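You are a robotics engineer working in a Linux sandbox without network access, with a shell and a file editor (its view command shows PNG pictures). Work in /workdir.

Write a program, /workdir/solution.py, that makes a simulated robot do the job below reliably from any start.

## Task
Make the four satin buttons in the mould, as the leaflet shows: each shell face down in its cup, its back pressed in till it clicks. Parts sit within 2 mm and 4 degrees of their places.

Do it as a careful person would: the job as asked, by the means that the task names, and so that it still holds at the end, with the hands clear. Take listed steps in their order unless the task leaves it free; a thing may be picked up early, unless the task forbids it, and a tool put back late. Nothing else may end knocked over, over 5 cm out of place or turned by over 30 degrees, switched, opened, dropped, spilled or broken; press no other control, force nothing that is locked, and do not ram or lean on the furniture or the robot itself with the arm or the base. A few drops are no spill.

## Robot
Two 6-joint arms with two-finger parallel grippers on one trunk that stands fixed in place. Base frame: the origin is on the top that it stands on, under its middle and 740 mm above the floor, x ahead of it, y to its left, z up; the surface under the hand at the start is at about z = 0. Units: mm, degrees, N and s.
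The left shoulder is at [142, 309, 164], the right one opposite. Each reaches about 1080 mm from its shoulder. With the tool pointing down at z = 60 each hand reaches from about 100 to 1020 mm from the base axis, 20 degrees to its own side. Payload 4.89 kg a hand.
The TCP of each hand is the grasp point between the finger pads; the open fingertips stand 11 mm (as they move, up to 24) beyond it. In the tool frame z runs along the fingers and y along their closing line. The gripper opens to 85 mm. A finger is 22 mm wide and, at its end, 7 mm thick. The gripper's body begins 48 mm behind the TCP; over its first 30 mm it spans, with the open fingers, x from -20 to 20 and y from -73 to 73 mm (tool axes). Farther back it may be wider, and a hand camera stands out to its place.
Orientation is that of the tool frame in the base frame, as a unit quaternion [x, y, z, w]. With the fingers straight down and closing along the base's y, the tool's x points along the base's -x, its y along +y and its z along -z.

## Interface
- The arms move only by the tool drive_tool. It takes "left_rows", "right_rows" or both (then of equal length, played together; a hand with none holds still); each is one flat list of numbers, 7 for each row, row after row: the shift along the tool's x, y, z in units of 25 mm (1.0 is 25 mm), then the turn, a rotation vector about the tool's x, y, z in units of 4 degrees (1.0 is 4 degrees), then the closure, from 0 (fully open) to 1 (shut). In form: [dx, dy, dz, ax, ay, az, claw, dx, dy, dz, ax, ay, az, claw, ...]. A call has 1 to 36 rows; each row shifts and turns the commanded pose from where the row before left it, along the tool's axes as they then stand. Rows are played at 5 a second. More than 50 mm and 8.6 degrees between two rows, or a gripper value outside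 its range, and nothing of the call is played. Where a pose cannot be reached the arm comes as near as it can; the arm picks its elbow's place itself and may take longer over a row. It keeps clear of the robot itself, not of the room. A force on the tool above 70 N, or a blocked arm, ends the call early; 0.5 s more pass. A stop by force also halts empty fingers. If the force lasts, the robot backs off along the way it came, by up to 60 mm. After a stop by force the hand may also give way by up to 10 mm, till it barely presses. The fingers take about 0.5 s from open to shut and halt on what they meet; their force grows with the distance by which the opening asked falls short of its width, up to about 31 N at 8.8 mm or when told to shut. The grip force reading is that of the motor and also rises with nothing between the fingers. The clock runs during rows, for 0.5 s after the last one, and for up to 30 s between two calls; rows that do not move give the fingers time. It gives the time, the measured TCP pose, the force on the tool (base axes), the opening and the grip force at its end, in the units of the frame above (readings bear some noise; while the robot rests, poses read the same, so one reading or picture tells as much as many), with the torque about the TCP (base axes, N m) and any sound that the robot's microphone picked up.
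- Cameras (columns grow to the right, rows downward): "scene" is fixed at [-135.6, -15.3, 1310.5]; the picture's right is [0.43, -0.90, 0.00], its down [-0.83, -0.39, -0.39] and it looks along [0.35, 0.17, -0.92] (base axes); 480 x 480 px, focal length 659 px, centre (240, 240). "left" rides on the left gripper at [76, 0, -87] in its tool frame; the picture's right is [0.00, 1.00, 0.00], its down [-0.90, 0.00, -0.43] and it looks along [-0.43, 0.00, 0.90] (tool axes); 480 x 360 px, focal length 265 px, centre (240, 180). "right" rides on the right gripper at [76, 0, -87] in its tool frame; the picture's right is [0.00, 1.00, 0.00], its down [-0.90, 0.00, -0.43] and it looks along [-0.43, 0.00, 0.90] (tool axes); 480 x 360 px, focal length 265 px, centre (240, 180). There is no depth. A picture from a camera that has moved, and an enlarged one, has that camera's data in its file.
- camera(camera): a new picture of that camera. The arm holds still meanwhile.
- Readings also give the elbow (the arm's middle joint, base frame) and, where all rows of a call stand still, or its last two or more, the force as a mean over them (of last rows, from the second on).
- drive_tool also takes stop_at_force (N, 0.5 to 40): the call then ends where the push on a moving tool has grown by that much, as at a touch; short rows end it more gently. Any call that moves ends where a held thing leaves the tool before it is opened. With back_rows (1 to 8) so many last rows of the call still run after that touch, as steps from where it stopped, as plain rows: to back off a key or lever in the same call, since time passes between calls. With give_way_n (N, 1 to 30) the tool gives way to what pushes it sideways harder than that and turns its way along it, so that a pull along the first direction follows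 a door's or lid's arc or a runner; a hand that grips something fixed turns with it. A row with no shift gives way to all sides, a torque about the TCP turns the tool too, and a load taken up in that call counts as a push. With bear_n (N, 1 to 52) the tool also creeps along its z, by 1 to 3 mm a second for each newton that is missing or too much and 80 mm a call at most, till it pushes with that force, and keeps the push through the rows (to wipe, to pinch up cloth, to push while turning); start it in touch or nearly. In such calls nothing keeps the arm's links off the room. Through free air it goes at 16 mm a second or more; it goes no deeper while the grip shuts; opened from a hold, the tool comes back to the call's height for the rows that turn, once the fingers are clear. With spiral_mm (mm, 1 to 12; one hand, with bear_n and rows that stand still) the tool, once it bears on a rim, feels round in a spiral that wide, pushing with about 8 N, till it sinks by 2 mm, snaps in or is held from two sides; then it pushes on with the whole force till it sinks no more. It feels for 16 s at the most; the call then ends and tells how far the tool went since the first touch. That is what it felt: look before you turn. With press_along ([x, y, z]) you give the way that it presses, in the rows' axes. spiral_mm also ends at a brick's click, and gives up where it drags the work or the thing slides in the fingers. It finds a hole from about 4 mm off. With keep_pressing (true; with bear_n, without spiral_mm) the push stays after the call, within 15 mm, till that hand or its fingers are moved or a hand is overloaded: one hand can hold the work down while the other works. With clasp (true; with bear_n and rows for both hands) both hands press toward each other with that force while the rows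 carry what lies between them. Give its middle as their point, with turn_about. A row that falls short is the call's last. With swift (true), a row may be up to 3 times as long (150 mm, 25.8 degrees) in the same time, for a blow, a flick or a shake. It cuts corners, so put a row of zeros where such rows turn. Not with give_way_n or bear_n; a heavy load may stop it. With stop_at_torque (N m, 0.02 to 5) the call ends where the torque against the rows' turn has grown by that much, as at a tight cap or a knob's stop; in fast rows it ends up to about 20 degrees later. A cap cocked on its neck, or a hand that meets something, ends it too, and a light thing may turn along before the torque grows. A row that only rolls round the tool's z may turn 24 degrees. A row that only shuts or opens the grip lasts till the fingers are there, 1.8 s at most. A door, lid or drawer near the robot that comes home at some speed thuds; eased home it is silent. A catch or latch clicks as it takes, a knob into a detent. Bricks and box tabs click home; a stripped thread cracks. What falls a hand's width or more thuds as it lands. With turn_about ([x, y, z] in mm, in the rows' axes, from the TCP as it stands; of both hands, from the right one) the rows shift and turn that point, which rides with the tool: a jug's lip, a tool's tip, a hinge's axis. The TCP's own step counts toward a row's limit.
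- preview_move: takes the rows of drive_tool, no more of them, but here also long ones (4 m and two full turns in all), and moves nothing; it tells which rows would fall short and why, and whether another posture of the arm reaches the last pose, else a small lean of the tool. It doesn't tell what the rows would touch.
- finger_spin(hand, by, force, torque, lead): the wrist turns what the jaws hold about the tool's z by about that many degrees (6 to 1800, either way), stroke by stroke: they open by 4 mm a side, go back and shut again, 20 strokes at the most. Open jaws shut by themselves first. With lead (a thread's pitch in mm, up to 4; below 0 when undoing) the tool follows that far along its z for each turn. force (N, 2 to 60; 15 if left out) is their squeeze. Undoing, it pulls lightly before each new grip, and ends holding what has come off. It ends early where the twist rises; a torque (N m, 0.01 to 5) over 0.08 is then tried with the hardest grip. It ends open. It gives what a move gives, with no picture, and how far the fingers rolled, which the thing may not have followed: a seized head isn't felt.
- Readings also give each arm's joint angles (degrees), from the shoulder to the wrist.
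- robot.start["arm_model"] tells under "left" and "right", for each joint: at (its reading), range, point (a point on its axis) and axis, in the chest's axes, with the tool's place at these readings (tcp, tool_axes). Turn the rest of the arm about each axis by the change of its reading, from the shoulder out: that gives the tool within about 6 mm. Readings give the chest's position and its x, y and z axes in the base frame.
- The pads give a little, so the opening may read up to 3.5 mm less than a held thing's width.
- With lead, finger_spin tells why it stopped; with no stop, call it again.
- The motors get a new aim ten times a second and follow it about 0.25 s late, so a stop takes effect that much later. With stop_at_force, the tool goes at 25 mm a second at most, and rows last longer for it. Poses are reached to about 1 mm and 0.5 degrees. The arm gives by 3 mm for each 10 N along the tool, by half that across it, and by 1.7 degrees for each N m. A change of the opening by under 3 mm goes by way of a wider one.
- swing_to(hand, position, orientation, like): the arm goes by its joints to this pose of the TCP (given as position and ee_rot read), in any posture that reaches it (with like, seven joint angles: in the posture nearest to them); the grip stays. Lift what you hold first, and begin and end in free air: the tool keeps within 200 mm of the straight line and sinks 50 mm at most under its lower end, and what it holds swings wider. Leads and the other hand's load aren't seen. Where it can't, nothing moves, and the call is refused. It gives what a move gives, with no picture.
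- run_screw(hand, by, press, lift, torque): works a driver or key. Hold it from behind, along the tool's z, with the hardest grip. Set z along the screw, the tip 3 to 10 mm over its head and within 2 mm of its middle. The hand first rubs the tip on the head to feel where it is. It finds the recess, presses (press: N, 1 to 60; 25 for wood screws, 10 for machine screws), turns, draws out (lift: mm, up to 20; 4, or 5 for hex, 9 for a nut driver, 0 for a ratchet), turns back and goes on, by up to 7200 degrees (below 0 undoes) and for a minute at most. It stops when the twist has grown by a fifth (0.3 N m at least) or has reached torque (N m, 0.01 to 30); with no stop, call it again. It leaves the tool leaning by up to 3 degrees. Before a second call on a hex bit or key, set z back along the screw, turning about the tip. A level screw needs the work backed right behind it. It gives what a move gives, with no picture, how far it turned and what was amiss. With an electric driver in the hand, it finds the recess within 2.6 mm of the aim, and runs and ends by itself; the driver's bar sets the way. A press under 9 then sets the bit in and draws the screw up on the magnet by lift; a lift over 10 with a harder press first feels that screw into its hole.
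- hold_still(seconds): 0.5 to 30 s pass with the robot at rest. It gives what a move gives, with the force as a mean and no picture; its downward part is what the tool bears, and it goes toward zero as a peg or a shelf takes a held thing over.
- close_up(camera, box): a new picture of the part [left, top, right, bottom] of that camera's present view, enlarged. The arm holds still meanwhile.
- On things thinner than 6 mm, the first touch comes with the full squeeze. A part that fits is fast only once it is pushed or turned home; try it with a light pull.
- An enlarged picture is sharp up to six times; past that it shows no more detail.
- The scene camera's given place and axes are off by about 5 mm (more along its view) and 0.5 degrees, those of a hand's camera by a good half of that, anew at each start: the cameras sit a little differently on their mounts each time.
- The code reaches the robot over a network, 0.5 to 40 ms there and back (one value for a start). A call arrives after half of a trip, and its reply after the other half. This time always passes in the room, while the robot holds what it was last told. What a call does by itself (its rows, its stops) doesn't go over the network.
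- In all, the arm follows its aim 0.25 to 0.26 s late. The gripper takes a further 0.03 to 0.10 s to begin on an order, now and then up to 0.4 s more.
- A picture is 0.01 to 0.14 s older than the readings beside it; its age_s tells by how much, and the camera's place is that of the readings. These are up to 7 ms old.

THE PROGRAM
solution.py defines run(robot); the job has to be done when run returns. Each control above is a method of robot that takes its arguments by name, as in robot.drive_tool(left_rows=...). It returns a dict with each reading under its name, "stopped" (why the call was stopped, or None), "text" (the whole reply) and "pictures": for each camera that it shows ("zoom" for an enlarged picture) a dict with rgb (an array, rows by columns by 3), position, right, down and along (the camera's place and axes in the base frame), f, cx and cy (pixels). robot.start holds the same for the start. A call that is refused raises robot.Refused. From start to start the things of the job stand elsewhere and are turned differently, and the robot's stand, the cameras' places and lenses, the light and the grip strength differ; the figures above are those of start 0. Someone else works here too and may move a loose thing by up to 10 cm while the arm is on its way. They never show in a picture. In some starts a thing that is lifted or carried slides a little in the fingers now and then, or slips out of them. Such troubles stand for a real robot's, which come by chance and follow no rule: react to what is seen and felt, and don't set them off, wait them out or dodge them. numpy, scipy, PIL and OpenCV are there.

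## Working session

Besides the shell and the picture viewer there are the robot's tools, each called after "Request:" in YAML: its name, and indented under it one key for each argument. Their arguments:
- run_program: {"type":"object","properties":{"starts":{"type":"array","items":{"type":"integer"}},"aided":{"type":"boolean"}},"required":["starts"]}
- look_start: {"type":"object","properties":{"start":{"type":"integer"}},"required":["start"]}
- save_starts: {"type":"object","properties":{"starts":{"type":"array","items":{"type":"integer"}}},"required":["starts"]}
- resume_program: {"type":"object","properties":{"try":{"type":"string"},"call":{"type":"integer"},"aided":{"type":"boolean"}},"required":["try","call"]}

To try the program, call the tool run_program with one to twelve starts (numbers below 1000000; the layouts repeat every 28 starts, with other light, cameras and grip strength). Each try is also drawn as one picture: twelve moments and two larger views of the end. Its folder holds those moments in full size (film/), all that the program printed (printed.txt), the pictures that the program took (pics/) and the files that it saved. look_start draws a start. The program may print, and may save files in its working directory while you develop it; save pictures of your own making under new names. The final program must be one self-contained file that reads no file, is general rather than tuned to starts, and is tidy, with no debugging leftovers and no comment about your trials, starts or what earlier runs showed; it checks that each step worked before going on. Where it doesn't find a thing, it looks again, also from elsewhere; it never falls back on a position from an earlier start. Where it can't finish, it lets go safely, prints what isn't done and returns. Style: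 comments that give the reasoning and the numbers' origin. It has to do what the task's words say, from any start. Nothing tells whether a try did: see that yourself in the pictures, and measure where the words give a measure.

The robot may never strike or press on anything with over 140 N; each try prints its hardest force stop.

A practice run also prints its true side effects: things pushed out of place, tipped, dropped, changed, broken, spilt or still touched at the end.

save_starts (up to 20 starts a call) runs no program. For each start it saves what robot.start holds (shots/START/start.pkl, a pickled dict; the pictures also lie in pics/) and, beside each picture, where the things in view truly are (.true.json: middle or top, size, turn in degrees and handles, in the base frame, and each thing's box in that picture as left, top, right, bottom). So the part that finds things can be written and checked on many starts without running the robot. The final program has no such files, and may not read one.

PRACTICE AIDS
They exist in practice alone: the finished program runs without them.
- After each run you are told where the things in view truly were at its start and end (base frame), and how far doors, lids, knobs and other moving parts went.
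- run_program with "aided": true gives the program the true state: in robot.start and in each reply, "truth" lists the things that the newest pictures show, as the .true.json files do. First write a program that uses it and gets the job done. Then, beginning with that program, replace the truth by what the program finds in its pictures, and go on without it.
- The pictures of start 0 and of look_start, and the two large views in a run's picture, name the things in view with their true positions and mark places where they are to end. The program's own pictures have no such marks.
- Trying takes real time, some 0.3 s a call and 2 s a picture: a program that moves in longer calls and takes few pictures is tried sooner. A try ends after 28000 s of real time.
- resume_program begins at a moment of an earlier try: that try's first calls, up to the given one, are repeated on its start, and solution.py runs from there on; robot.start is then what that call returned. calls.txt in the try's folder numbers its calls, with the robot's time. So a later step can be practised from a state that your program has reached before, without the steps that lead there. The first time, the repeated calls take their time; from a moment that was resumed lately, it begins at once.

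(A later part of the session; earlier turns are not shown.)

Request:
run_program:
  starts: [99,100,101,102,103,104,105,106,107,108,109,110]
  aided: true

```text
start 99: the program ran to its end; ended at 377 s after 337 calls; force stops 0; side effects: none; picture: runs/034_start99/film.png
truly, at the start (base frame, mm): large satin button shell middle [217.0, 188.0, 6.0], turned -74.0 degrees; large satin button shell middle [175.0, 58.0, 6.0], turned 69.0 degrees; small satin button shell middle [368.0, 356.0, 6.0], turned -102.0 degrees; small satin button shell middle [195.0, 251.0, 6.0], turned -21.0 degrees; large button back middle [367.0, -3.0, 7.0], turned -114.0 degrees; large button back middle [137.0, 166.0, 7.0], turned 77.0 degrees; small button back middle [285.0, -38.0, 7.0], turned 17.0 degrees; small button back middle [243.0, 45.0, 7.0], turned 26.0 degrees; leaflet middle [512.0, 173.0, 133.0], turned -90.0 degrees; flap template middle [300.0, -145.0, 11.0], turned -178.0 degrees; gold cuff button middle [595.0, 685.0, 6.0], turned 90.0 degrees; cloth weight middle [480.0, -265.0, 15.0], turned 90.0 degrees; black ostrich plume middle [526.0, 722.0, 6.0], turned 179.0 degrees; black ostrich plume middle [448.0, 722.0, 6.0], turned -178.0 degrees; collar template middle [315.0, -250.0, 11.0], turned 2.0 degrees; white ostrich plume middle [378.0, 722.0, 6.0], turned 177.0 degrees
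truly, at the end (base frame, mm): large satin button shell middle [310.0, 260.0, 24.0], turned -73.0 degrees; large satin button shell middle [310.0, 196.0, 24.0], turned 70.0 degrees; small satin button shell middle [310.0, 138.0, 24.0], turned -65.0 degrees; small satin button shell middle [310.0, 84.0, 24.0], turned -27.0 degrees; large button back middle [310.0, 260.0, 32.0], turned -111.0 degrees; large button back middle [310.0, 196.0, 32.0], turned 76.0 degrees; small button back middle [310.0, 84.0, 32.0], turned 16.0 degrees; small button back middle [310.0, 138.0, 32.0], turned 27.0 degrees; leaflet middle [512.0, 173.0, 133.0], turned -90.0 degrees
Four buttons are made.

start 100: the program ran to its end; ended at 485 s after 654 calls; force stops 0; side effects: none; picture: runs/034_start100/film.png
truly, at the start (base frame, mm): large satin button shell middle [322.0, 285.0, 6.0], turned 65.0 degrees; small satin button shell middle [268.0, 351.0, 6.0], turned 174.0 degrees; small satin button shell middle [263.0, -111.0, 6.0], turned -61.0 degrees; large button back middle [40.0, 156.0, 7.0], turned 7.0 degrees; large button back middle [95.0, -15.0, 7.0], turned 46.0 degrees; small button back middle [174.0, 71.0, 7.0], turned 140.0 degrees; small button back middle [311.0, -44.0, 7.0], turned 54.0 degrees; leaflet middle [516.0, 154.0, 133.0], turned -93.0 degrees; black ostrich plume middle [398.0, 672.0, 6.0], turned -178.0 degrees; white ostrich plume middle [328.0, 672.0, 6.0], turned 177.0 degrees; black ostrich plume middle [476.0, 672.0, 6.0], turned 179.0 degrees; gold cuff button middle [545.0, 635.0, 6.0], turned 90.0 degrees; flap template middle [250.0, -195.0, 11.0], turned -178.0 degrees
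truly, at the end (base frame, mm): large satin button shell middle [260.0, 210.0, 24.0], turned 66.0 degrees; large satin button shell middle [260.0, 146.0, 24.0], turned -121.0 degrees; small satin button shell middle [260.0, 34.0, 24.0], turned 170.0 degrees; small satin button shell middle [260.0, 88.0, 24.0], turned -60.0 degrees; large button back middle [260.0, 210.0, 32.0], turned 7.0 degrees; large button back middle [12.0, -46.0, 7.0], turned 48.0 degrees; small button back middle [174.0, 71.0, 7.0], turned 140.0 degrees; small button back middle [311.0, -44.0, 7.0], turned 54.0 degrees; leaflet middle [516.0, 154.0, 133.0], turned -93.0 degrees
Trouble: a large back is no longer where it was
Trouble: no large back was found
Trouble: no large back was found
Trouble: no large back was found
Trouble: no large back was found
Trouble: no large back was found
Trouble: no large back was found
Not done, because no large back was found. Still to go in: large back, small back, small back.

start 101: the program ran to its end; ended at 382 s after 339 calls; force stops 0; side effects: none; picture: runs/034_start101/film.png
truly, at the start (base frame, mm): large satin button shell middle [387.0, 124.0, 6.0], turned 85.0 degrees; large satin button shell middle [372.0, -166.0, 6.0], turned -32.0 degrees; small satin button shell middle [372.0, 31.0, 6.0], turned -160.0 degrees; small satin button shell middle [192.0, -65.0, 6.0], turned 109.0 degrees; large button back middle [246.0, -77.0, 7.0], turned 84.0 degrees; large button back middle [358.0, 289.0, 7.0], turned -156.0 degrees; small button back middle [356.0, -75.0, 7.0], turned 152.0 degrees; leaflet middle [541.0, 104.0, 133.0], turned -86.0 degrees; cloth weight middle [480.0, -365.0, 15.0], turned 90.0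 degrees; cloth weight middle [480.0, -440.0, 15.0], turned 90.0 degrees; flap template middle [300.0, -245.0, 11.0], turned -178.0 degrees
truly, at the end (base frame, mm): large satin button shell middle [310.0, 96.0, 24.0], turned 91.0 degrees; large satin button shell middle [310.0, 160.0, 24.0], turned -33.0 degrees; small satin button shell middle [310.0, -16.0, 24.0], turned -124.0 degrees; small satin button shell middle [310.0, 38.0, 24.0], turned 127.0 degrees; large button back middle [310.0, 160.0, 32.0], turned 86.0 degrees; large button back middle [310.0, 96.0, 32.0], turned -154.0 degrees; small button back middle [310.0, 38.0, 32.0], turned 154.0 degrees; small button back middle [310.0, -16.0, 32.0], turned 170.0 degrees; leaflet middle [541.0, 104.0, 133.0], turned -86.0 degrees
Four buttons are made.

start 102: the program ran to its end; ended at 376 s after 336 calls; force stops 0; side effects: none; picture: runs/034_start102/film.png
truly, at the start (base frame, mm): large satin button shell middle [129.0, 69.0, 6.0], turned 142.0 degrees; small satin button shell middle [115.0, 237.0, 6.0], turned -76.0 degrees; small satin button shell middle [149.0, -145.0, 6.0], turned 172.0 degrees; large button back middle [405.0, 158.0, 7.0], turned -49.0 degrees; large button back middle [349.0, 341.0, 7.0], turned -64.0 degrees; small button back middle [144.0, -33.0, 7.0], turned -146.0 degrees; small button back middle [221.0, 280.0, 7.0], turned 122.0 degrees; leaflet middle [559.0, 72.0, 133.0], turned -92.0 degrees; black ostrich plume middle [448.0, 672.0, 6.0], turned -178.0 degrees; white ostrich plume middle [378.0, 672.0, 6.0], turned 177.0 degrees; black ostrich plume middle [526.0, 672.0, 6.0], turned 179.0 degrees; gold cuff button middle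 [595.0, 635.0, 6.0], turned 90.0 degrees; flap template middle [300.0, -195.0, 11.0], turned -178.0 degrees
truly, at the end (base frame, mm): large satin button shell middle [310.0, 146.0, 24.0], turned 62.0 degrees; large satin button shell middle [310.0, 210.0, 24.0], turned 145.0 degrees; small satin button shell middle [310.0, 34.0, 24.0], turned -74.0 degrees; small satin button shell middle [310.0, 88.0, 24.0], turned 172.0 degrees; large button back middle [310.0, 210.0, 32.0], turned -51.0 degrees; large button back middle [310.0, 146.0, 32.0], turned -65.0 degrees; small button back middle [310.0, 88.0, 32.0], turned -147.0 degrees; small button back middle [310.0, 34.0, 32.0], turned 121.0 degrees; leaflet middle [559.0, 72.0, 133.0], turned -92.0 degrees
Four buttons are made.

start 103: the program ran to its end; ended at 394 s after 358 calls; force stops 0; side effects: none; picture: runs/034_start103/film.png
truly, at the start (base frame, mm): large satin button shell middle [182.0, 79.0, 6.0], turned -91.0 degrees; large satin button shell middle [205.0, 175.0, 6.0], turned -105.0 degrees; small satin button shell middle [308.0, 335.0, 6.0], turned 61.0 degrees; small satin button shell middle [385.0, 64.0, 6.0], turned 76.0 degrees; large button back middle [253.0, -55.0, 7.0], turned 35.0 degrees; large button back middle [379.0, 147.0, 7.0], turned -93.0 degrees; small button back middle [145.0, 1.0, 7.0], turned 149.0 degrees; small button back middle [266.0, 11.0, 7.0], turned -27.0 degrees; leaflet middle [565.0, 119.0, 133.0], turned -103.0 degrees; black ostrich plume middle [448.0, 722.0, 6.0], turned -178.0 degrees; black ostrich plume middle [526.0, 722.0, 6.0], turned 179.0 degrees; white ostrich plume middle [378.0, 722.0, 6.0], turned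 177.0 degrees; gold cuff button middle [595.0, 685.0, 6.0], turned 90.0 degrees; flap template middle [300.0, -145.0, 11.0], turned -178.0 degrees; cloth weight middle [480.0, -265.0, 15.0], turned 90.0 degrees; collar template middle [315.0, -250.0, 11.0], turned 2.0 degrees
truly, at the end (base frame, mm): large satin button shell middle [310.0, 260.0, 24.0], turned -92.0 degrees; large satin button shell middle [310.0, 196.0, 24.0], turned -107.0 degrees; small satin button shell middle [310.0, 138.0, 24.0], turned 60.0 degrees; small satin button shell middle [310.0, 84.0, 24.0], turned 85.0 degrees; large button back middle [310.0, 260.0, 32.0], turned 34.0 degrees; large button back middle [310.0, 196.0, 32.0], turned -93.0 degrees; small button back middle [310.0, 138.0, 32.0], turned 149.0 degrees; small button back middle [310.0, 84.0, 32.0], turned -24.0 degrees; leaflet middle [565.0, 119.0, 133.0], turned -103.0 degrees
Trouble: a large shell is no longer where it was
Four buttons are made.

start 104: the program ran to its end; ended at 385 s after 348 calls; force stops 0; side effects: none; picture: runs/034_start104/film.png
truly, at the start (base frame, mm): large satin button shell middle [403.0, 230.0, 6.0], turned 147.0 degrees; large satin button shell middle [231.0, 54.0, 6.0], turned -105.0 degrees; small satin button shell middle [198.0, 175.0, 6.0], turned -72.0 degrees; small satin button shell middle [131.0, 137.0, 6.0], turned -121.0 degrees; large button back middle [322.0, -91.0, 7.0], turned -64.0 degrees; large button back middle [207.0, -46.0, 7.0], turned 93.0 degrees; small button back middle [155.0, 48.0, 7.0], turned -132.0 degrees; small button back middle [411.0, 133.0, 7.0], turned -56.0 degrees; leaflet middle [546.0, 143.0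, 133.0], turned -91.0 degrees; gold cuff button middle [595.0, 585.0, 6.0], turned 90.0 degrees; black ostrich plume middle [526.0, 622.0, 6.0], turned 179.0 degrees; black ostrich plume middle [448.0, 622.0, 6.0], turned -178.0 degrees; white ostrich plume middle [378.0, 622.0, 6.0], turned 177.0 degrees; cloth weight middle [480.0, -365.0, 15.0], turned 90.0 degrees
truly, at the end (base frame, mm): large satin button shell middle [310.0, 96.0, 24.0], turned 158.0 degrees; large satin button shell middle [310.0, 160.0, 24.0], turned -106.0 degrees; small satin button shell middle [310.0, 38.0, 24.0], turned -66.0 degrees; small satin button shell middle [310.0, -16.0, 24.0], turned -118.0 degrees; large button back middle [310.0, 160.0, 32.0], turned -66.0 degrees; large button back middle [310.0, 96.0, 32.0], turned 94.0 degrees; small button back middle [310.0, 38.0, 32.0], turned -130.0 degrees; small button back middle [310.0, -16.0, 32.0], turned -72.0 degrees; leaflet middle [546.0, 143.0, 133.0], turned -91.0 degrees
Four buttons are made.

start 105: the program ran to its end; ended at 377 s after 338 calls; force stops 0; side effects: none; picture: runs/034_start105/film.png
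truly, at the start (base frame, mm): large satin button shell middle [325.0, 361.0, 6.0], turned 24.0 degrees; large satin button shell middle [226.0, 82.0, 6.0], turned 85.0 degrees; small satin button shell middle [228.0, 261.0, 6.0], turned -31.0 degrees; small satin button shell middle [372.0, 165.0, 6.0], turned -147.0 degrees; large button back middle [163.0, 98.0, 7.0], turned -44.0 degrees; large button back middle [180.0, 183.0, 7.0], turned 21.0 degrees; small button back middle [224.0, -1.0, 7.0], turned -48.0 degrees; small button back middle [380.0, 15.0, 7.0], turned 5.0 degrees; black ostrich plume middle [448.0, 672.0, 6.0], turned -178.0 degrees; white ostrich plume middle [378.0, 672.0, 6.0], turned 177.0 degrees; black ostrich plume middle [526.0, 672.0, 6.0], turned 179.0 degrees; leaflet middle [547.0, 80.0, 133.0], turned -82.0 degrees; gold cuff button middle [595.0, 635.0, 6.0], turned 90.0 degrees; flap template middle [300.0, -195.0, 11.0], turned -178.0 degrees; leaflet middle [691.0, 930.0, 149.0], turned -90.0 degrees
truly, at the end (base frame, mm): large satin button shell middle [310.0, 146.0, 24.0], turned 21.0 degrees; large satin button shell middle [310.0, 210.0, 24.0], turned 85.0 degrees; small satin button shell middle [310.0, 88.0, 24.0], turned -27.0 degrees; small satin button shell middle [310.0, 34.0, 24.0], turned -109.0 degrees; large button back middle [310.0, 146.0, 32.0], turned -44.0 degrees; large button back middle [310.0, 210.0, 32.0], turned 23.0 degrees; small button back middle [310.0, 34.0, 32.0], turned -47.0 degrees; small button back middle [310.0, 88.0, 32.0], turned 6.0 degrees; leaflet middle [547.0, 80.0, 133.0], turned -82.0 degrees
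Four buttons are made.

start 106: the program ran to its end; ended at 378 s after 338 calls; force stops 0; side effects: none; picture: runs/034_start106/film.png
truly, at the start (base frame, mm): large satin button shell middle [388.0, 160.0, 6.0], turned 34.0 degrees; large satin button shell middle [281.0, -130.0, 6.0], turned -79.0 degrees; small satin button shell middle [302.0, 228.0, 6.0], turned 156.0 degrees; small satin button shell middle [277.0, 367.0, 6.0], turned -18.0 degrees; large button back middle [181.0, 160.0, 7.0], turned 63.0 degrees; large button back middle [360.0, 283.0, 7.0], turned -92.0 degrees; small button back middle [154.0, -35.0, 7.0], turned 152.0 degrees; small button back middle [179.0, 17.0, 7.0], turned -41.0 degrees; leaflet middle [548.0, 86.0, 133.0], turned -96.0 degrees; white ostrich plume middle [378.0, 622.0, 6.0], turned 177.0 degrees; black ostrich plume middle [448.0, 622.0, 6.0], turned -178.0 degrees; black ostrich plume middle [526.0, 622.0, 6.0], turned 179.0 degrees; gold cuff button middle [595.0, 585.0, 6.0], turned 90.0 degrees
truly, at the end (base frame, mm): large satin button shell middle [310.0, 96.0, 24.0], turned 34.0 degrees; large satin button shell middle [310.0, 160.0, 24.0], turned -79.0 degrees; small satin button shell middle [310.0, -16.0, 24.0], turned 159.0 degrees; small satin button shell middle [310.0, 38.0, 24.0], turned -10.0 degrees; large button back middle [310.0, 160.0, 32.0], turned 64.0 degrees; large button back middle [310.0, 96.0, 32.0], turned -92.0 degrees; small button back middle [310.0, -16.0, 32.0], turned 149.0 degrees; small button back middle [310.0, 38.0, 32.0], turned -37.0 degrees; leaflet middle [548.0, 86.0, 133.0], turned -96.0 degrees
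Four buttons are made.

start 107: the program ran to its end; ended at 391 s after 364 calls; force stops 0; side effects: none; picture: runs/034_start107/film.png
truly, at the start (base frame, mm): large satin button shell middle [287.0, 333.0, 6.0], turned 147.0 degrees; large satin button shell middle [216.0, 146.0, 6.0], turned 178.0 degrees; small satin button shell middle [280.0, 241.0, 6.0], turned 23.0 degrees; small satin button shell middle [113.0, 187.0, 6.0], turned -170.0 degrees; large button back middle [368.0, -71.0, 7.0], turned -48.0 degrees; large button back middle [275.0, 397.0, 7.0], turned 102.0 degrees; small button back middle [170.0, 17.0, 7.0], turned 147.0 degrees; small button back middle [58.0, 151.0, 7.0], turned 151.0 degrees; leaflet middle [528.0, 76.0, 133.0], turned -94.0 degrees; gold cuff button middle [595.0, 585.0, 6.0], turned 90.0 degrees; black ostrich plume middle [526.0, 622.0, 6.0], turned 179.0 degrees; black ostrich plume middle [448.0, 622.0, 6.0], turned -178.0 degrees; white ostrich plume middle [378.0, 622.0, 6.0], turned 177.0 degrees; flap template middle [300.0, -245.0, 11.0], turned -178.0 degrees
truly, at the end (base frame, mm): large satin button shell middle [310.0, 96.0, 24.0], turned 144.0 degrees; large satin button shell middle [310.0, 160.0, 24.0], turned 177.0 degrees; small satin button shell middle [310.0, 38.0, 24.0], turned 21.0 degrees; small satin button shell middle [310.0, -16.0, 24.0], turned -169.0 degrees; large button back middle [310.0, 160.0, 32.0], turned -49.0 degrees; large button back middle [310.0, 96.0, 32.0], turned 104.0 degrees; small button back middle [310.0, 38.0, 32.0], turned 148.0 degrees; small button back middle [310.0, -16.0, 32.0], turned 153.0 degrees; leaflet middle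 [528.0, 76.0, 133.0], turned -94.0 degrees
Trouble: a large shell is no longer where it was
Four buttons are made.

start 108: the program ran to its end; ended at 433 s after 377 calls; force stops 0; side effects: none; picture: runs/034_start108/film.png
truly, at the start (base frame, mm): large satin button shell middle [336.0, 373.0, 6.0], turned -8.0 degrees; large satin button shell middle [207.0, 145.0, 6.0], turned -34.0 degrees; small satin button shell middle [308.0, 475.0, 6.0], turned 133.0 degrees; small satin button shell middle [171.0, 253.0, 6.0], turned 106.0 degrees; large button back middle [258.0, -52.0, 7.0], turned 173.0 degrees; large button back middle [371.0, 238.0, 7.0], turned 110.0 degrees; small button back middle [198.0, 46.0, 7.0], turned -37.0 degrees; small button back middle [139.0, -36.0, 7.0], turned -165.0 degrees; leaflet middle [563.0, 160.0, 133.0], turned -83.0 degrees; white ostrich plume middle [378.0, 722.0, 6.0], turned 177.0 degrees; black ostrich plume middle [448.0, 722.0, 6.0], turned -178.0 degrees; flap template middle [300.0, -145.0, 11.0], turned -178.0 degrees; black ostrich plume middle [526.0, 722.0, 6.0], turned 179.0 degrees; gold cuff button middle [595.0, 685.0, 6.0], turned 90.0 degrees; cloth weight middle [480.0, -265.0, 15.0], turned 90.0 degrees; collar template middle [315.0, -250.0, 11.0], turned 2.0 degrees
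truly, at the end (base frame, mm): large satin button shell middle [310.0, 196.0, 24.0], turned -6.0 degrees; large satin button shell middle [310.0, 260.0, 24.0], turned -38.0 degrees; small satin button shell middle [310.0, 84.0, 24.0], turned 133.0 degrees; small satin button shell middle [310.0, 138.0, 24.0], turned 105.0 degrees; large button back middle [310.0, 260.0, 32.0], turned 173.0 degrees; large button back middle [310.0, 196.0, 32.0], turned 114.0 degrees; small button back middle [310.0, 138.0, 32.0], turned -33.0 degrees; small button back middle [310.0, 84.0, 32.0], turned -172.0 degrees; leaflet middle [624.0, -535.0, 133.0], turned -90.0 degrees; cloth weight middle [480.0, -490.0, 15.0], turned 90.0 degrees; cloth weight middle [480.0, -415.0, 15.0], turned 90.0 degrees; leaflet middle [563.0, 160.0, 133.0], turned -83.0 degrees; cloth weight middle [480.0, -340.0, 15.0], turned 90.0 degrees
Trouble: the left hand's move was stopped in row 6 (left hand): the held thing left the tool
Four buttons are made.

start 109: the program ran to its end; ended at 590 s after 616 calls; force stops 0; side effects: none; picture: runs/034_start109/film.png
truly, at the start (base frame, mm): large satin button shell middle [382.0, 201.0, 6.0], turned 31.0 degrees; large satin button shell middle [487.0, -108.0, 6.0], turned -169.0 degrees; small satin button shell middle [392.0, -59.0, 6.0], turned -68.0 degrees; large button back middle [235.0, 122.0, 7.0], turned -44.0 degrees; large button back middle [133.0, -13.0, 7.0], turned -67.0 degrees; small button back middle [202.0, 60.0, 7.0], turned 94.0 degrees; small button back middle [212.0, -8.0, 7.0], turned -79.0 degrees; leaflet middle [557.0, 163.0, 133.0], turned -84.0 degrees; gold cuff button middle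 [595.0, 585.0, 6.0], turned 90.0 degrees; black ostrich plume middle [526.0, 622.0, 6.0], turned 179.0 degrees; black ostrich plume middle [448.0, 622.0, 6.0], turned -178.0 degrees; white ostrich plume middle [378.0, 622.0, 6.0], turned 177.0 degrees; cloth weight middle [480.0, -365.0, 15.0], turned 90.0 degrees; flap template middle [300.0, -245.0, 11.0], turned -178.0 degrees
truly, at the end (base frame, mm): large satin button shell middle [310.0, 96.0, 24.0], turned 29.0 degrees; large satin button shell middle [310.0, 160.0, 24.0], turned -172.0 degrees; small satin button shell middle [225.0, -5.0, 6.0], turned -72.0 degrees; small satin button shell middle [310.0, 38.0, 24.0], turned -100.0 degrees; large button back middle [310.0, 96.0, 32.0], turned -47.0 degrees; large button back middle [310.0, 160.0, 32.0], turned -67.0 degrees; small button back middle [225.0, -5.0, 14.0], turned 92.0 degrees; small button back middle [310.0, 38.0, 32.0], turned -79.0 degrees; leaflet middle [557.0, 163.0, 133.0], turned -84.0 degrees
Trouble: a small back does not lie flat in its place
Trouble: the right hand's move was stopped in row 1 (right hand): the held thing left the tool
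Trouble: no small shell was found
Trouble: no small shell was found
Trouble: no small shell was found
Trouble: no small shell was found
Trouble: no small shell was found
Not done, because no small shell was found. Still to go in: small shell, small back.

start 110: the program ran to its end; ended at 429 s after 400 calls; force stops 0; side effects: none; picture: runs/034_start110/film.png
truly, at the start (base frame, mm): large satin button shell middle [90.0, 68.0, 6.0], turned -137.0 degrees; large satin button shell middle [155.0, 257.0, 6.0], turned 67.0 degrees; small satin button shell middle [393.0, -91.0, 6.0], turned -162.0 degrees; small satin button shell middle [179.0, -11.0, 6.0], turned -91.0 degrees; large button back middle [217.0, -147.0, 7.0], turned 46.0 degrees; large button back middle [172.0, 105.0, 7.0], turned -30.0 degrees; small button back middle [130.0, -15.0, 7.0], turned -78.0 degrees; small button back middle [133.0, -113.0, 7.0], turned 66.0 degrees; leaflet middle [476.0, 188.0, 133.0], turned -86.0 degrees; cloth weight middle [480.0, -365.0, 15.0], turned 90.0 degrees; cloth weight middle [480.0, -440.0, 15.0], turned 90.0 degrees; cloth weight middle [480.0, -515.0, 15.0], turned 90.0 degrees; collar template middle [315.0, -350.0, 11.0], turned 2.0 degrees; flap template middle [300.0, -245.0, 11.0], turned -178.0 degrees; leaflet middle [624.0, -635.0, 133.0], turned -90.0 degrees; cloth weight middle [480.0, -590.0, 15.0], turned 90.0 degrees
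truly, at the end (base frame, mm): large satin button shell middle [310.0, 96.0, 24.0], turned -141.0 degrees; large satin button shell middle [310.0, 160.0, 24.0], turned 21.0 degrees; small satin button shell middle [310.0, 38.0, 24.0], turned -163.0 degrees; small satin button shell middle [310.0, -16.0, 24.0], turned -100.0 degrees; large button back middle [310.0, 160.0, 32.0], turned 49.0 degrees; large button back middle [310.0, 96.0, 32.0], turned -34.0 degrees; small button back middle [310.0, -16.0, 32.0], turned -81.0 degrees; small button back middle [310.0, 38.0, 32.0], turned 65.0 degrees; leaflet middle [476.0, 188.0, 133.0], turned -86.0 degrees
Trouble: no large shell was found
Four buttons are made.
```

```bash
cd /workdir; python3 dev/stat.py 034 v | cut -c1-240; echo; grep -n "" runs/034_start109/log.txt | sed -n '/pick small back/,$p' | head -50 | cut -c1-260
```

```text
034_start100 snaps 1 thuds 0 Not done, because no large back was found. Still to go in: large back, small back, small back.
     [171] TROUBLE a large back is no longer where it was [ 94.7 -15.   46.6 120. ] 25.4 [('small shell', [260.0, 34.0, 24.0], 0), ('small shell', [260.0, 88.0, 24.0], 0)]
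     [215] match large back 0.01 [222.0, 200.0]
     [218] match large back 0.01 [222.0, 138.0]
     [221] match large back 0.04 [222.0, 160.0]
     [224] match large back 0.02 [222.0, 224.0]
     [227] match large back 0.02 [234.0, 242.0]
     [230] match large back 0.06 [273.0, 85.0]
     [233] match large back 0.06 [274.0, 222.0]
     [236] match large back 0.08 [272.0, 37.0]
     [239] match large back 0.04 [260.0, 210.0]
     [242] match large back 0.02 [260.0, 146.0]
     [277] TROUBLE no large back was found [259.7 210.   75.4 186.5] 17.7 [('large shell', [260.0, 210.0, 24.0], 0), ('large shell', [260.0, 146.0, 24.0], 0), ('small shell', [260.0, 34.0, 24.0], 0), ('small shell', [260.0, 88.0, 24.0], 0),
     [327] match large back 0.0 [-0.0, 92.0]
     [330] match large back 0.0 [48.0, 234.0]
     [333] match large back 0.12 [249.0, 213.0]
     [336] match large back 0.1 [248.0, 142.0]
     [339] match large back 0.02 [234.0, 242.0]
     [342] match large back 0.09 [245.0, 150.0]
     [345] match large back 0.07 [248.0, 88.0]
     [348] match large back 0.03 [218.0, 104.0]
     [351] match large back 0.02 [286.0, 242.0]
     [354] match large back 0.03 [260.0, 146.0]
     [355] TROUBLE no large back was found [275.8 188.9 110.5  69.8] 17.7 [('large shell', [260.0, 210.0, 24.0], 0), ('large shell', [260.0, 146.0, 24.0], 0), ('small shell', [260.0, 34.0, 24.0], 0), ('small shell', [260.0, 88.0, 24.0], 0),
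     [404] match large back 0.0 [-0.0, 91.0]
     [407] match large back 0.09 [247.0, 210.0]
     [410] match large back 0.08 [245.0, 151.0]
     [413] match large back 0.0 [74.0, 230.0]
     [416] match large back 0.02 [232.0, 242.0]
     [419] match large back 0.06 [246.0, 88.0]
     [422] match large back 0.13 [277.0, 157.0]
     [425] match large back 0.02 [218.0, 16.0]
     [428] match large back 0.02 [286.0, 240.0]
     [431] match large back 0.0 [222.0, -160.0]
     [434] match large back 0.03 [260.0, 146.0]
     [435] TROUBLE no large back was found [271.9 189.9 110.2  75.9] 17.7 [('large shell', [260.0, 210.0, 24.0], 0), ('large shell', [260.0, 146.0, 24.0], 0), ('small shell', [260.0, 34.0, 24.0], 0), ('small shell', [260.0, 88.0, 24.0], 0),
     [483] match large back 0.0 [-0.0, 91.0]
     [486] match large back 0.09 [246.0, 210.0]
     [489] match large back 0.13 [250.0, 141.0]
     [492] match large back 0.09 [247.0, 216.0]
     [495] match large back 0.09 [246.0, 151.0]
     [498] match large back 0.02 [286.0, 240.0]
     [501] match large back 0.04 [286.0, 6.0]
     [504] match large back 0.03 [260.0, 146.0]
     [505] TROUBLE no large back was found [279.5 186.2 107.7  63.6] 17.7 [('large shell', [260.0, 210.0, 24.0], 0), ('large shell', [260.0, 146.0, 24.0], 0), ('small shell', [260.0, 34.0, 24.0], 0), ('small shell', [260.0, 88.0, 24.0], 0),
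     [553] match large back 0.0 [-0.0, 91.0]
     [556] match large back 0.0 [54.0, 232.0]
     [559] match large back 0.08 [247.0, 217.0]
     [562] match large back 0.07 [245.0, 149.0]
     [565] match large back 0.02 [234.0, 242.0]
     [568] match large back 0.02 [286.0, 242.0]
     [571] match large back 0.05 [278.0, 206.0]
     [574] match large back 0.09 [246.0, 139.0]
     [577] match large back 0.05 [229.0, 3.0]
     [580] match large back 0.03 [260.0, 146.0]
     [581] TROUBLE no large back was found [272.4 190.4 111.6  75.7] 17.7 [('large shell', [260.0, 210.0, 24.0], 0), ('large shell', [260.0, 146.0, 24.0], 0), ('small shell', [260.0, 34.0, 24.0], 0), ('small shell', [260.0, 88.0, 24.0], 0),
     [627] match large back 0.04 [0.0, 89.0]
     [630] match large back 0.0 [44.0, 228.0]
     [633] match large back 0.1 [247.0, 208.0]
     [636] match large back 0.12 [248.0, 143.0]
     [639] match large back 0.01 [234.0, 240.0]
     [642] match large back 0.09 [245.0, 151.0]
     [645] match large back 0.02 [286.0, 240.0]
     [648] match large back 0.04 [288.0, 6.0]
     [651] match large back 0.03 [260.0, 146.0]
     [652] TROUBLE no large back was found [283.6 184.7 111.7  58. ] 17.7 [('large shell', [260.0, 210.0, 24.0], 0), ('large shell', [260.0, 146.0, 24.0], 0), ('small shell', [260.0, 34.0, 24.0], 0), ('small shell', [260.0, 88.0, 24.0], 0),
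034_start101 snaps 4 thuds 0 Four buttons are made.
     [53]  hold [-0.8  0.  24.9] fit [-2.4 -0.2 -0. ] w 37.8 ('true', [-1.3, 0.1, -2.1], 4)
     [293] settle large back [310.  160.3  25. ] [('large shell', [310.0, 160.0, 24.0], 0), ('largen back', [310.0, 160.0, 32.0], 0)]
     [303] settle large back [310.   96.2  25. ] [('large shell', [310.0, 96.0, 24.0], 0), ('largen back', [310.0, 96.0, 32.0], 0)]
     [315] settle small back [310.   38.1  25. ] [('small shell', [310.0, 38.0, 24.0], 0), ('smalln back', [310.0, 38.0, 32.0], 0)]
     [326] settle small back [310.1 -16.   25. ] [('small shell', [310.0, -16.0, 24.0], 0), ('smalln back', [310.0, -16.0, 32.0], 0)]
034_start102 snaps 4 thuds 0 Four buttons are made.
     [293] settle large back [310.1 210.2  25. ] [('large shell', [310.0, 210.0, 24.0], 0), ('largen back', [310.0, 210.0, 32.0], 0)]
     [304] settle large back [310.1 146.   25. ] [('large shell', [310.0, 146.0, 24.0], 0), ('largen back', [310.0, 146.0, 32.0], 0)]
     [314] settle small back [310.2  87.8  25. ] [('small shell', [310.0, 88.0, 24.0], 0), ('smalln back', [310.0, 88.0, 32.0], 0)]
     [324] settle small back [310.2  33.5  25. ] [('small shell', [310.0, 34.0, 24.0], 0), ('smalln back', [310.0, 34.0, 32.0], 0)]
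034_start103 snaps 4 thuds 0 Four buttons are made.
     [71] TROUBLE a large shell is no longer where it was [205.4 175.   75.4  87.7] 52.0 [('large shell', [310.0, 260.0, 24.0], 0)]
     [314] settle large back [310.1 260.2  25. ] [('large shell', [310.0, 260.0, 24.0], 0), ('largen back', [310.0, 260.0, 32.0], 0)]
     [326] settle large back [310.1 195.9  25. ] [('large shell', [310.0, 196.0, 24.0], 0), ('largen back', [310.0, 196.0, 32.0], 0)]
     [336] settle small back [310.  137.7  25. ] [('small shell', [310.0, 138.0, 24.0], 0), ('smalln back', [310.0, 138.0, 32.0], 0)]
     [346] settle small back [309.9  83.5  25. ] [('small shell', [310.0, 84.0, 24.0], 0), ('smalln back', [310.0, 84.0, 32.0], 0)]
034_start104 snaps 4 thuds 0 Four buttons are made.
     [303] settle large back [310.  160.3  25. ] [('large shell', [310.0, 160.0, 24.0], 0), ('largen back', [310.0, 160.0, 32.0], 0)]
     [314] settle large back [310.  96.  25.] [('large shell', [310.0, 96.0, 24.0], 0), ('largen back', [310.0, 96.0, 32.0], 0)]
     [324] settle small back [310.   37.7  25. ] [('small shell', [310.0, 38.0, 24.0], 0), ('smalln back', [310.0, 38.0, 32.0], 0)]
     [336] settle small back [310.1 -16.7  25. ] [('small shell', [310.0, -16.0, 24.0], 0), ('smalln back', [310.0, -16.0, 32.0], 0)]
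034_start105 snaps 4 thuds 0 Four buttons are made.
     [278]  hold [-0.4  0.  29.9] w 11.5 ('true', [-0.6, 0.2, 2.4], 0)
     [296] settle large back [310.3 210.4  25. ] [('large shell', [310.0, 210.0, 24.0], 0), ('largen back', [310.0, 210.0, 32.0], 0)]
     [306] settle large back [310.2 146.2  25. ] [('large shell', [310.0, 146.0, 24.0], 0), ('largen back', [310.0, 146.0, 32.0], 0)]
     [316] settle small back [310.1  87.9  25. ] [('small shell', [310.0, 88.0, 24.0], 0), ('smalln back', [310.0, 88.0, 32.0], 0)]
     [326] settle small back [310.   33.7  25. ] [('small shell', [310.0, 34.0, 24.0], 0), ('smalln back', [310.0, 34.0, 32.0], 0)]
034_start106 snaps 4 thuds 0 Four buttons are made.
     [295] settle large back [310.2 160.5  25. ] [('large shell', [310.0, 160.0, 24.0], 0), ('largen back', [310.0, 160.0, 32.0], 0)]
     [305] settle large back [310.1  96.1  25. ] [('large shell', [310.0, 96.0, 24.0], 0), ('largen back', [310.0, 96.0, 32.0], 0)]
     [316] settle small back [310.2  37.8  25. ] [('small shell', [310.0, 38.0, 24.0], 0), ('smalln back', [310.0, 38.0, 32.0], 0)]
     [326] settle small back [310.  -16.4  25. ] [('small shell', [310.0, -16.0, 24.0], 0), ('smalln back', [310.0, -16.0, 32.0], 0)]
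034_start107 snaps 4 thuds 0 Four buttons are made.
     [78] TROUBLE a large shell is no longer where it was [286.5 332.6  42.5  87.7] 51.2 [('large shell', [310.0, 160.0, 24.0], 0)]
     [321] settle large back [309.6 160.2  25. ] [('large shell', [310.0, 160.0, 24.0], 0), ('largen back', [310.0, 160.0, 32.0], 0)]
     [331] settle large back [309.8  96.   25. ] [('large shell', [310.0, 96.0, 24.0], 0), ('largen back', [310.0, 96.0, 32.0], 0)]
     [341] settle small back [310.1  37.8  25. ] [('small shell', [310.0, 38.0, 24.0], 0), ('smalln back', [310.0, 38.0, 32.0], 0)]
     [351] settle small back [310.2 -16.4  25. ] [('small shell', [310.0, -16.0, 24.0], 0), ('smalln back', [310.0, -16.0, 32.0], 0)]
034_start108 snaps 4 thuds 0 Four buttons are made.
     [293] TROUBLE the left hand's move was stopped in row 6 (left hand): the held thing left the tool [138.9 -35.5  77.7  20.7] 0.4 []
     [334] settle large back [309.8 260.3  25. ] [('large shell', [310.0, 260.0, 24.0], 0), ('largen back', [310.0, 260.0, 32.0], 0)]
     [344] settle large back [309.9 196.1  25. ] [('large shell', [310.0, 196.0, 24.0], 0), ('largen back', [310.0, 196.0, 32.0], 0)]
     [354] settle small back [310.1 137.9  25. ] [('small shell', [310.0, 138.0, 24.0], 0), ('smalln back', [310.0, 138.0, 32.0], 0)]
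     [364] settle small back [310.2  83.7  25. ] [('small shell', [310.0, 84.0, 24.0], 0), ('smalln back', [310.0, 84.0, 32.0], 0)]
034_start109 snaps 4 thuds 0 Not done, because no small shell was found. Still to go in: small shell, small back.
     [85]  hold [ 0.2 -0.  24.8] fit [-2.6 -0.2 -0. ] w 37.3 ('true', [-0.8, 0.1, -3.2], 0)
     [296] settle large back [310.3 160.2  25. ] [('large shell', [310.0, 160.0, 24.0], 0), ('largen back', [310.0, 160.0, 32.0], 0)]
     [306] settle large back [310.  96.  25.] [('large shell', [310.0, 96.0, 24.0], 0), ('largen back', [310.0, 96.0, 32.0], 0)]
     [316] settle small back [309.7  37.7  25. ] [('small shell', [310.0, 38.0, 24.0], 0), ('smalln back', [310.0, 38.0, 32.0], 0)]
     [327] settle small back [309.4 -16.5  25. ] [('small shell', [310.0, -16.0, 24.0], 0), ('smalln back', [310.0, -16.0, 32.0], 0)]
     [339]  placed False [('small shell', [308.0, -16.0, 55.0], 34), ('smalln back', [311.0, -12.0, 62.0], 34)]
     [342] TROUBLE the right hand's move was stopped in row 1 (right hand): the held thing left the tool [308.7 -15.7  76.3 143.8] 25.9 [('large shell', [310.0, 96.0, 24.0], 0), ('large shell', [310.0, 160.0, 24.0], 0), ('small shell', [308
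     [398] match small shell 0.43 [224.0, -10.0]
     [401] match small shell 0.0 [68.0, 46.0]
     [404] match small shell 0.01 [274.0, 102.0]
     [407] match small shell 0.01 [286.0, -50.0]
     [410] match small shell 0.03 [286.0, 190.0]
     [413] match small shell 0.0 [336.0, -48.0]
     [414] TROUBLE no small shell was found [292.3 -44.  108.5 174.6] 0.2 [('large shell', [310.0, 96.0, 24.0], 0), ('small shell', [310.0, 38.0, 24.0], 0), ('largen back', [310.0, 96.0, 32.0], 0), ('smalln back', [225.0, -5.0, 14.0], 0), (
     [447] match small shell 0.41 [223.0, -9.0]
     [450] match small shell 0.04 [276.0, 172.0]
     [453] match small shell 0.01 [286.0, -52.0]
     [456] match small shell 0.02 [336.0, 192.0]
     [459] match small shell 0.0 [336.0, -50.0]
     [460] TROUBLE no small shell was found [290.4 -51.  108.8 180.5] 0.2 [('large shell', [310.0, 96.0, 24.0], 0), ('small shell', [310.0, 38.0, 24.0], 0), ('largen back', [310.0, 96.0, 32.0], 0), ('smalln back', [225.0, -5.0, 14.0], 0), (
     [495] match small shell 0.45 [223.0, -9.0]
     [498] match small shell 0.04 [276.0, 166.0]
     [501] match small shell 0.04 [286.0, 188.0]
     [504] match small shell 0.01 [286.0, -50.0]
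     [507] match small shell 0.0 [334.0, -52.0]
     [510] match small shell 0.03 [336.0, 188.0]
     [513] match small shell 0.0 [274.0, 108.0]
     [514] TROUBLE no small shell was found [230.9 108.5 109.7 180.2] 0.2 [('large shell', [310.0, 96.0, 24.0], 0), ('large shell', [310.0, 160.0, 24.0], 0), ('small shell', [310.0, 38.0, 24.0], 0), ('largen back', [310.0, 96.0, 32.0], 0), 
     [548] match small shell 0.42 [224.0, -9.0]
     [551] match small shell 0.03 [274.0, 174.0]
     [554] match small shell 0.01 [274.0, 110.0]
     [557] match small shell 0.02 [344.0, 160.0]
     [560] match small shell 0.01 [288.0, -50.0]
     [563] match small shell 0.01 [336.0, -48.0]
     [564] TROUBLE no small shell was found [292.1 -47.8 110.4 180.3] 0.2 [('large shell', [310.0, 96.0, 24.0], 0), ('small shell', [310.0, 38.0, 24.0], 0), ('largen back', [310.0, 96.0, 32.0], 0), ('smalln back', [225.0, -5.0, 14.0], 0), (
     [598] match small shell 0.43 [224.0, -10.0]
     [601] match small shell 0.04 [286.0, 188.0]
     [604] match small shell 0.0 [68.0, 44.0]
     [607] match small shell 0.01 [274.0, 104.0]
     [610] match small shell 0.0 [336.0, -50.0]
     [613] match small shell 0.01 [290.0, -50.0]
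     [614] TROUBLE no small shell was found [246.2 -47.3 109.8 178.4] 0.2 [('large shell', [310.0, 96.0, 24.0], 0), ('small shell', [310.0, 38.0, 24.0], 0), ('largen back', [310.0, 96.0, 32.0], 0), ('smalln back', [225.0, -5.0, 14.0], 0), (
034_start110 snaps 4 thuds 0 Four buttons are made.
     [64] match large shell 0.02 [390.0, -80.0]
     [67] match large shell 0.03 [284.0, 198.0]
     [70] match large shell 0.04 [333.0, 200.0]
     [73] match large shell 0.03 [274.0, 160.0]
     [76] match large shell 0.02 [284.0, -48.0]
     [79] match large shell 0.03 [274.0, 114.0]
     [82] match large shell 0.03 [190.0, -18.0]
     [114] TROUBLE no large shell was found [308.9 160.7  76.1 138.3] 26.0 [('large shell', [310.0, 160.0, 24.0], 0)]
     [358] settle large back [309.8 160.2  25. ] [('large shell', [310.0, 160.0, 24.0], 0), ('largen back', [310.0, 160.0, 32.0], 0)]
     [368] settle large back [310.2  95.9  25. ] [('large shell', [310.0, 96.0, 24.0], 0), ('largen back', [310.0, 96.0, 32.0], 0)]
     [378] settle small back [310.5  37.7  25. ] [('small shell', [310.0, 38.0, 24.0], 0), ('smalln back', [310.0, 38.0, 32.0], 0)]
     [388] settle small back [310.8 -16.7  25. ] [('small shell', [310.0, -16.0, 24.0], 0), ('smalln back', [310.0, -16.0, 32.0], 0)]
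034_start99 snaps 4 thuds 0 Four buttons are made.
     [295] settle large back [310.2 260.2  25. ] [('large shell', [310.0, 260.0, 24.0], 0), ('largen back', [310.0, 260.0, 32.0], 0)]
     [306] settle large back [310.1 195.9  25. ] [('large shell', [310.0, 196.0, 24.0], 0), ('largen back', [310.0, 196.0, 32.0], 0)]
     [315] settle small back [310.  137.6  25. ] [('small shell', [310.0, 138.0, 24.0], 0), ('smalln back', [310.0, 138.0, 32.0], 0)]
     [325] settle small back [309.9  83.3  25. ] [('small shell', [310.0, 84.0, 24.0], 0), ('smalln back', [310.0, 84.0, 32.0], 0)]
down s 48 xy max 1.1 z [2.9 3.2 3.8 4.4 4.6]
down b 45 xy max 0.9 z [-1.1 -0.1  0.2  1.5  1.8]
flat [-3.8 -0.2  0.   0.2  0.3] placed [0.4472136  1.05228123 1.3       ]

66:[229] pick small back [213.5  -8.1   0. ]
67:[231]  approach right 142
68:[232]  seen ('small back', array([213. ,  -8.8,   0. ])) [('smalln back', [212.0, -8.0, 7.0], 0)]
69:[234]  seen ('small back', array([213.1,  -8.8,   0. ])) [('smalln back', [212.0, -8.0, 7.0], 0)]
70:[242]  approach right 143
71:[244]  hold [-0.4 -0.  30.4] w 11.6 ('true', [-0.5, 0.4, 0.5], 0)
72:[251]  down [ 0.6 -0.1 -0. ] True 11.6
73:[252]  pressed [ 1.1  0.5 -0.1] True
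74:[260]  flat small back -0.0 True 1.9
75:[262]  placed [0.8 0.1] [('small shell', [310.0, 38.0, 24.0], 0), ('smalln back', [310.0, 38.0, 32.0], 0)]
76:[262] pick small back [203.5  60.1   0. ]
77:[264]  approach right 142
78:[265]  seen ('small back', array([202.3,  59.7,   0. ])) [('smalln back', [202.0, 60.0, 7.0], 0)]
79:[267]  seen ('small back', array([202.4,  59.7,   0. ])) [('smalln back', [202.0, 60.0, 7.0], 0)]
80:[276]  approach right 144
81:[278]  hold [ 0.   0.  29.4] w 11.6 ('true', [-0.9, -0.2, 0.3], 0)
82:[285]  down [ 0.3 -0.2  0.5] True 11.6
83:[286]  pressed [ 0.5 -0.3 -0.1] True
84:[294]  flat small back -0.2 True 3.7
85:[296]  placed [1.2 0. ] [('small shell', [310.0, -16.0, 24.0], 0), ('smalln back', [310.0, -16.0, 32.0], 0)]
86:[296] settle large back [310.3 160.2  25. ] [('large shell', [310.0, 160.0, 24.0], 0), ('largen back', [310.0, 160.0, 32.0], 0)]
87:[298]  approach right 144
88:[304]  flat large back 0.2 True 2.2
89:[306]  placed [0.2 0.1] [('large shell', [310.0, 160.0, 24.0], 0), ('largen back', [310.0, 160.0, 32.0], 0)]
90:[306] settle large back [310.  96.  25.] [('large shell', [310.0, 96.0, 24.0], 0), ('largen back', [310.0, 96.0, 32.0], 0)]
91:[308]  approach right 147
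92:[314]  flat large back 0.2 True 2.7
93:[316]  placed [ 0.4 -0.3] [('large shell', [310.0, 96.0, 24.0], 0), ('largen back', [310.0, 96.0, 32.0], 0)]
94:[316] settle small back [309.7  37.7  25. ] [('small shell', [310.0, 38.0, 24.0], 0), ('smalln back', [310.0, 38.0, 32.0], 0)]
95:[318]  approach right 143
96:[325]  flat small back 0.2 True 3.6
97:[327]  placed [0.2 0.1] [('small shell', [310.0, 38.0, 24.0], 0), ('smalln back', [310.0, 38.0, 32.0], 0)]
98:[327] settle small back [309.4 -16.5  25. ] [('small shell', [310.0, -16.0, 24.0], 0), ('smalln back', [310.0, -16.0, 32.0], 0)]
99:[329]  approach right 144
100:[335]  flat small back -3.8 True 3.3
101:[336]  flat small back -3.7 True 4.6
102:[337]  flat small back -3.8 True 4.8
103:[339]  placed False [('small shell', [308.0, -16.0, 55.0], 34), ('smalln back', [311.0, -12.0, 62.0], 34)]
104:[342] TROUBLE the right hand's move was stopped in row 1 (right hand): the held thing left the tool [308.7 -15.7  76.3 143.8] 25.9 [('large shell', [310.0, 96.0, 24.0], 0), ('large shell', [310.0, 160.0, 24.0], 0), ('small shell', [308.0, -16.0, 55.0], 34)
105:[347]  approach right 141
106:[364]  set down [224.43628831  -5.43514523   0.        ] [('small shell', [225.0, -5.0, 6.0], 0), ('smalln back', [225.0, -5.0, 14.0], 0)]
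107:[368] spot [226.  -4.] ('small back', array([224.4,  -1.6,   0. ]))
108:[369] spot [310. -56.] None
109:[370] spot [ 0. 90.] None
110:[374] spot [ 28. 344.] None
111:[381] spot [310. -56.] None
112:[385] spot [308. 204.] None
113:[389] spot [310. 204.] None
114:[393] spot [312. -54.] None
115:[394] spot [ 66. 186.] None
```

```bash
cd /workdir; sed -n '/pick large back/,$p' runs/034_start100/log.txt | head -50 | cut -c1-200; echo; head -30 runs/034_start110/log.txt | cut -c1-200
```

```text
[165] pick large back [ 94.7 -15.1   0. ]
[167]  approach right 120
[168]  seen ('large back', array([ 94.8, -14.9,   0. ])) [('largen back', [95.0, -15.0, 7.0], 0)]
[170]  seen None []
[171] TROUBLE a large back is no longer where it was [ 94.7 -15.   46.6 120. ] 25.4 [('small shell', [260.0, 34.0, 24.0], 0), ('small shell', [260.0, 88.0, 24.0], 0)]
[176] spot [310. -44.] ('small back', array([311. , -44.1,   0. ]))
[177] spot [260.  -6.] None
[181] spot [176.  70.] ('small back', array([174.4,  70.8,   0. ]))
[182] spot [ 42. 154.] ('large back', array([ 40.7, 155.6,   0. ]))
[183] spot [260.  -4.] None
[187] spot [260. 254.] None
[191] spot [ 432. -316.] None
[192] spot [260.  -4.] None
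[196] spot [260. 254.] None
[200] spot [262. 254.] None
[201] spot [156. 550.] None
[205] spot [ 430. -316.] None
[206] spot [262.  -4.] None
[215] match large back 0.01 [222.0, 200.0]
[218] match large back 0.01 [222.0, 138.0]
[221] match large back 0.04 [222.0, 160.0]
[224] match large back 0.02 [222.0, 224.0]
[227] match large back 0.02 [234.0, 242.0]
[230] match large back 0.06 [273.0, 85.0]
[233] match large back 0.06 [274.0, 222.0]
[236] match large back 0.08 [272.0, 37.0]
[239] match large back 0.04 [260.0, 210.0]
[242] match large back 0.02 [260.0, 146.0]
[242] pick large back [ 40.7 155.6   0. ]
[244]  approach right 186
[245]  seen ('large back', array([ 40.9, 156.1,   0. ])) [('largen back', [40.0, 156.0, 7.0], 0)]
[247]  seen ('large back', array([ 40.7, 155.9,   0. ])) [('largen back', [40.0, 156.0, 7.0], 0)]
[256]  approach right 187
[258]  hold [-0.6 -0.  29.5] w 12.2 ('true', [-0.5, 0.0, 0.0], 0)
[265]  down [ 0.7  0.4 -0.1] True 12.2
[266]  pressed [ 0.9  0.4 -0.1] True
[274]  flat large back 0.2 True 1.5
[276]  placed [ 0.1 -0.1] [('large shell', [260.0, 210.0, 24.0], 0), ('largen back', [260.0, 210.0, 32.0], 0)]
[277] TROUBLE no large back was found [259.7 210.   75.4 186.5] 17.7 [('large shell', [260.0, 210.0, 24.0], 0), ('large shell', [260.0, 146.0, 24.0], 0), ('small shell', [260.0, 34.0, 24.0], 0), ('sma
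[281] spot [312. -46.] ('small back', array([311.3, -44.1,   0. ]))
[282] spot [260.  -6.] None
[283] spot [ 0. 92.] None
[284] spot [ 0. 66.] None
[288] spot [176.  72.] ('small back', array([174.4,  71.1,   0. ]))
[289] spot [260.  -4.] None
[293] spot [260. 254.] None
[297] spot [ 432. -316.] None
[298] spot [260.  -4.] None
[302] spot [260. 254.] None
[306] spot [262. 254.] None

[26] calibrated 16 0.15 [ 7.3000e-01 -3.0470e+01 -1.1058e+02  3.4000e-01  7.0000e-02  1.0000e-02] [[309.8, 160.2], [310.2, 95.9], [310.5, 37.7], [310.8, -16.7]]
[30] spot [ 218. -148.] ('large back', array([ 217.7, -147.9,    0. ]))
[31] spot [394. -90.] ('small shell', array([393.3, -90.9,   0. ]))
[32] spot [172. 102.] ('large back', array([171.5, 103.4,   0. ]))
[33] spot [ 134. -114.] ('small back', array([ 133.1, -114.4,    0. ]))
[34] spot [154. 256.] ('large shell', array([153.7, 254.7,   0. ]))
[35] spot [130. -18.] ('small back', array([130.4, -16.7,   0. ]))
[36] spot [178. -12.] ('small shell', array([179.2, -12.5,   0. ]))
[37] spot [310. -56.] None
[38] spot [ 0. 82.] None
[48] spot [308. -54.] None
[52] spot [310. 204.] None
[53] spot [180. 508.] None
[60] spot [ 60. 360.] None
[61] spot [312. -54.] None
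[64] match large shell 0.02 [390.0, -80.0]
[67] match large shell 0.03 [284.0, 198.0]
[70] match large shell 0.04 [333.0, 200.0]
[73] match large shell 0.03 [274.0, 160.0]
[76] match large shell 0.02 [284.0, -48.0]
[79] match large shell 0.03 [274.0, 114.0]
[82] match large shell 0.03 [190.0, -18.0]
[82] pick large shell [153.7 254.7   0. ]
[84]  approach right 185
[85]  seen ('large shell', array([155.1, 256.6,   0. ])) [('large shell', [155.0, 257.0, 6.0], 0)]
[87]  seen ('large shell', array([155.2, 256.6,   0. ])) [('large shell', [155.0, 257.0, 6.0], 0)]
[96]  approach right 138
[98]  hold [ 0.3 -0.  25.1] fit [-0.1  0.  -0. ] w 37.9 ('true', [-1.1, -0.1, -0.3], 0)
[103]  down [-0.7 -0.   3.8] False 37.9
[111]  flat large shell -0.1 False 2.4
```

```bash
cd /workdir; sed -n '316,343p' runs/034_start109/moves.txt | cut -c1-250
```

```text
316 close_up 0 None None None None None ['2.84 times; it has an f, cx and cy of its own']
317 preview_move 1 None None None None None ['every row is in reach']
318 drive_tool 4 [309.6, 38.6, 76.5] [-0.6, -0.3, -0.3] 19.7 0.1 355.2 []
319 drive_tool 4 [309.2, 37.8, 60.5] [-0.9, 0.5, -0.1] 19.7 0.2 356.5 []
320 drive_tool 3 [309.2, 37.8, 60.4] [-0.4, 0.1, 0.5] 17.9 0.0 357.6 []
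321 drive_tool 3 [309.4, 37.8, 58.0] [-0.4, -0.1, -0.1] 17.9 0.0 358.8 []
322 drive_tool 3 [308.8, 36.8, 56.1] [0.1, 0.5, 0.2] 17.9 0.2 359.9 []
323 drive_tool 3 [310.2, 37.4, 54.0] [-0.7, 0.8, -0.4] 17.9 0.0 361.0 []
324 drive_tool 3 [310.4, 37.2, 53.1] [0.8, -0.1, 1.3] 17.9 0.1 362.1 []
325 drive_tool 18 [309.8, 38.3, 53.3] [-0.2, -0.4, 3.6] 17.9 0.1 365.0 ["stopped in row 12 (right hand): the force on the tool changed by as much as was asked; the commanded pose now lies on the row's line, as far along as the tool g"]
326 drive_tool 4 [309.0, 37.4, 74.6] [0.7, -0.8, 0.4] 17.9 0.1 366.3 []
327 close_up 0 None None None None None ['2.81 times; it has an f, cx and cy of its own']
328 preview_move 1 None None None None None ['every row is in reach']
329 drive_tool 4 [308.6, -15.9, 74.4] [0.4, -0.1, 0.7] 20.5 0.1 368.3 []
330 drive_tool 4 [309.5, -16.2, 58.7] [-0.3, -0.5, -0.3] 20.5 0.0 369.6 []
331 drive_tool 3 [309.5, -16.2, 58.7] [0.5, -0.8, 0.3] 18.0 0.0 370.7 []
332 drive_tool 3 [309.8, -16.3, 56.6] [-0.2, 0.6, 0.2] 18.0 0.1 371.8 []
333 drive_tool 3 [309.5, -16.3, 55.8] [-0.6, -0.1, -0.1] 18.0 0.0 373.0 []
334 drive_tool 3 [308.8, -17.3, 53.1] [-0.6, -0.2, 0.9] 18.6 0.1 374.1 []
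335 drive_tool 18 [310.3, -16.2, 49.3] [0.9, 1.0, 3.3] 25.1 35.7 377.6 ["stopped in row 15 (right hand): the force on the tool changed by as much as was asked; the commanded pose now lies on the row's line, as far along as the tool g"]
336 drive_tool 18 [309.9, -17.2, 49.4] [0.8, -0.4, 4.6] 25.1 35.5 380.4 ["stopped in row 11 (right hand): the force on the tool changed by as much as was asked; the commanded pose now lies on the row's line, as far along as the tool g"]
337 drive_tool 18 [310.1, -16.8, 49.3] [-0.3, -0.1, 4.8] 25.1 35.8 383.0 ["stopped in row 10 (right hand): the force on the tool changed by as much as was asked; the commanded pose now lies on the row's line, as far along as the tool g"]
338 drive_tool 4 [308.8, -15.9, 76.0] [-0.8, -0.6, 0.1] 25.9 24.9 384.3 []
339 close_up 0 None None None None None ['2.83 times; it has an f, cx and cy of its own']
340 preview_move 1 None None None None None ['every row is in reach']
341 drive_tool 5 [308.7, -15.7, 76.3] [-0.9, -0.3, -0.3] 25.9 24.8 385.0 ['stopped in row 1 (right hand): the held thing left the tool; the commanded pose is now the measured one']
342 camera 0 None None None None None ['taken']
343 preview_move 1 None None None None None ['every row is in reach']
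```

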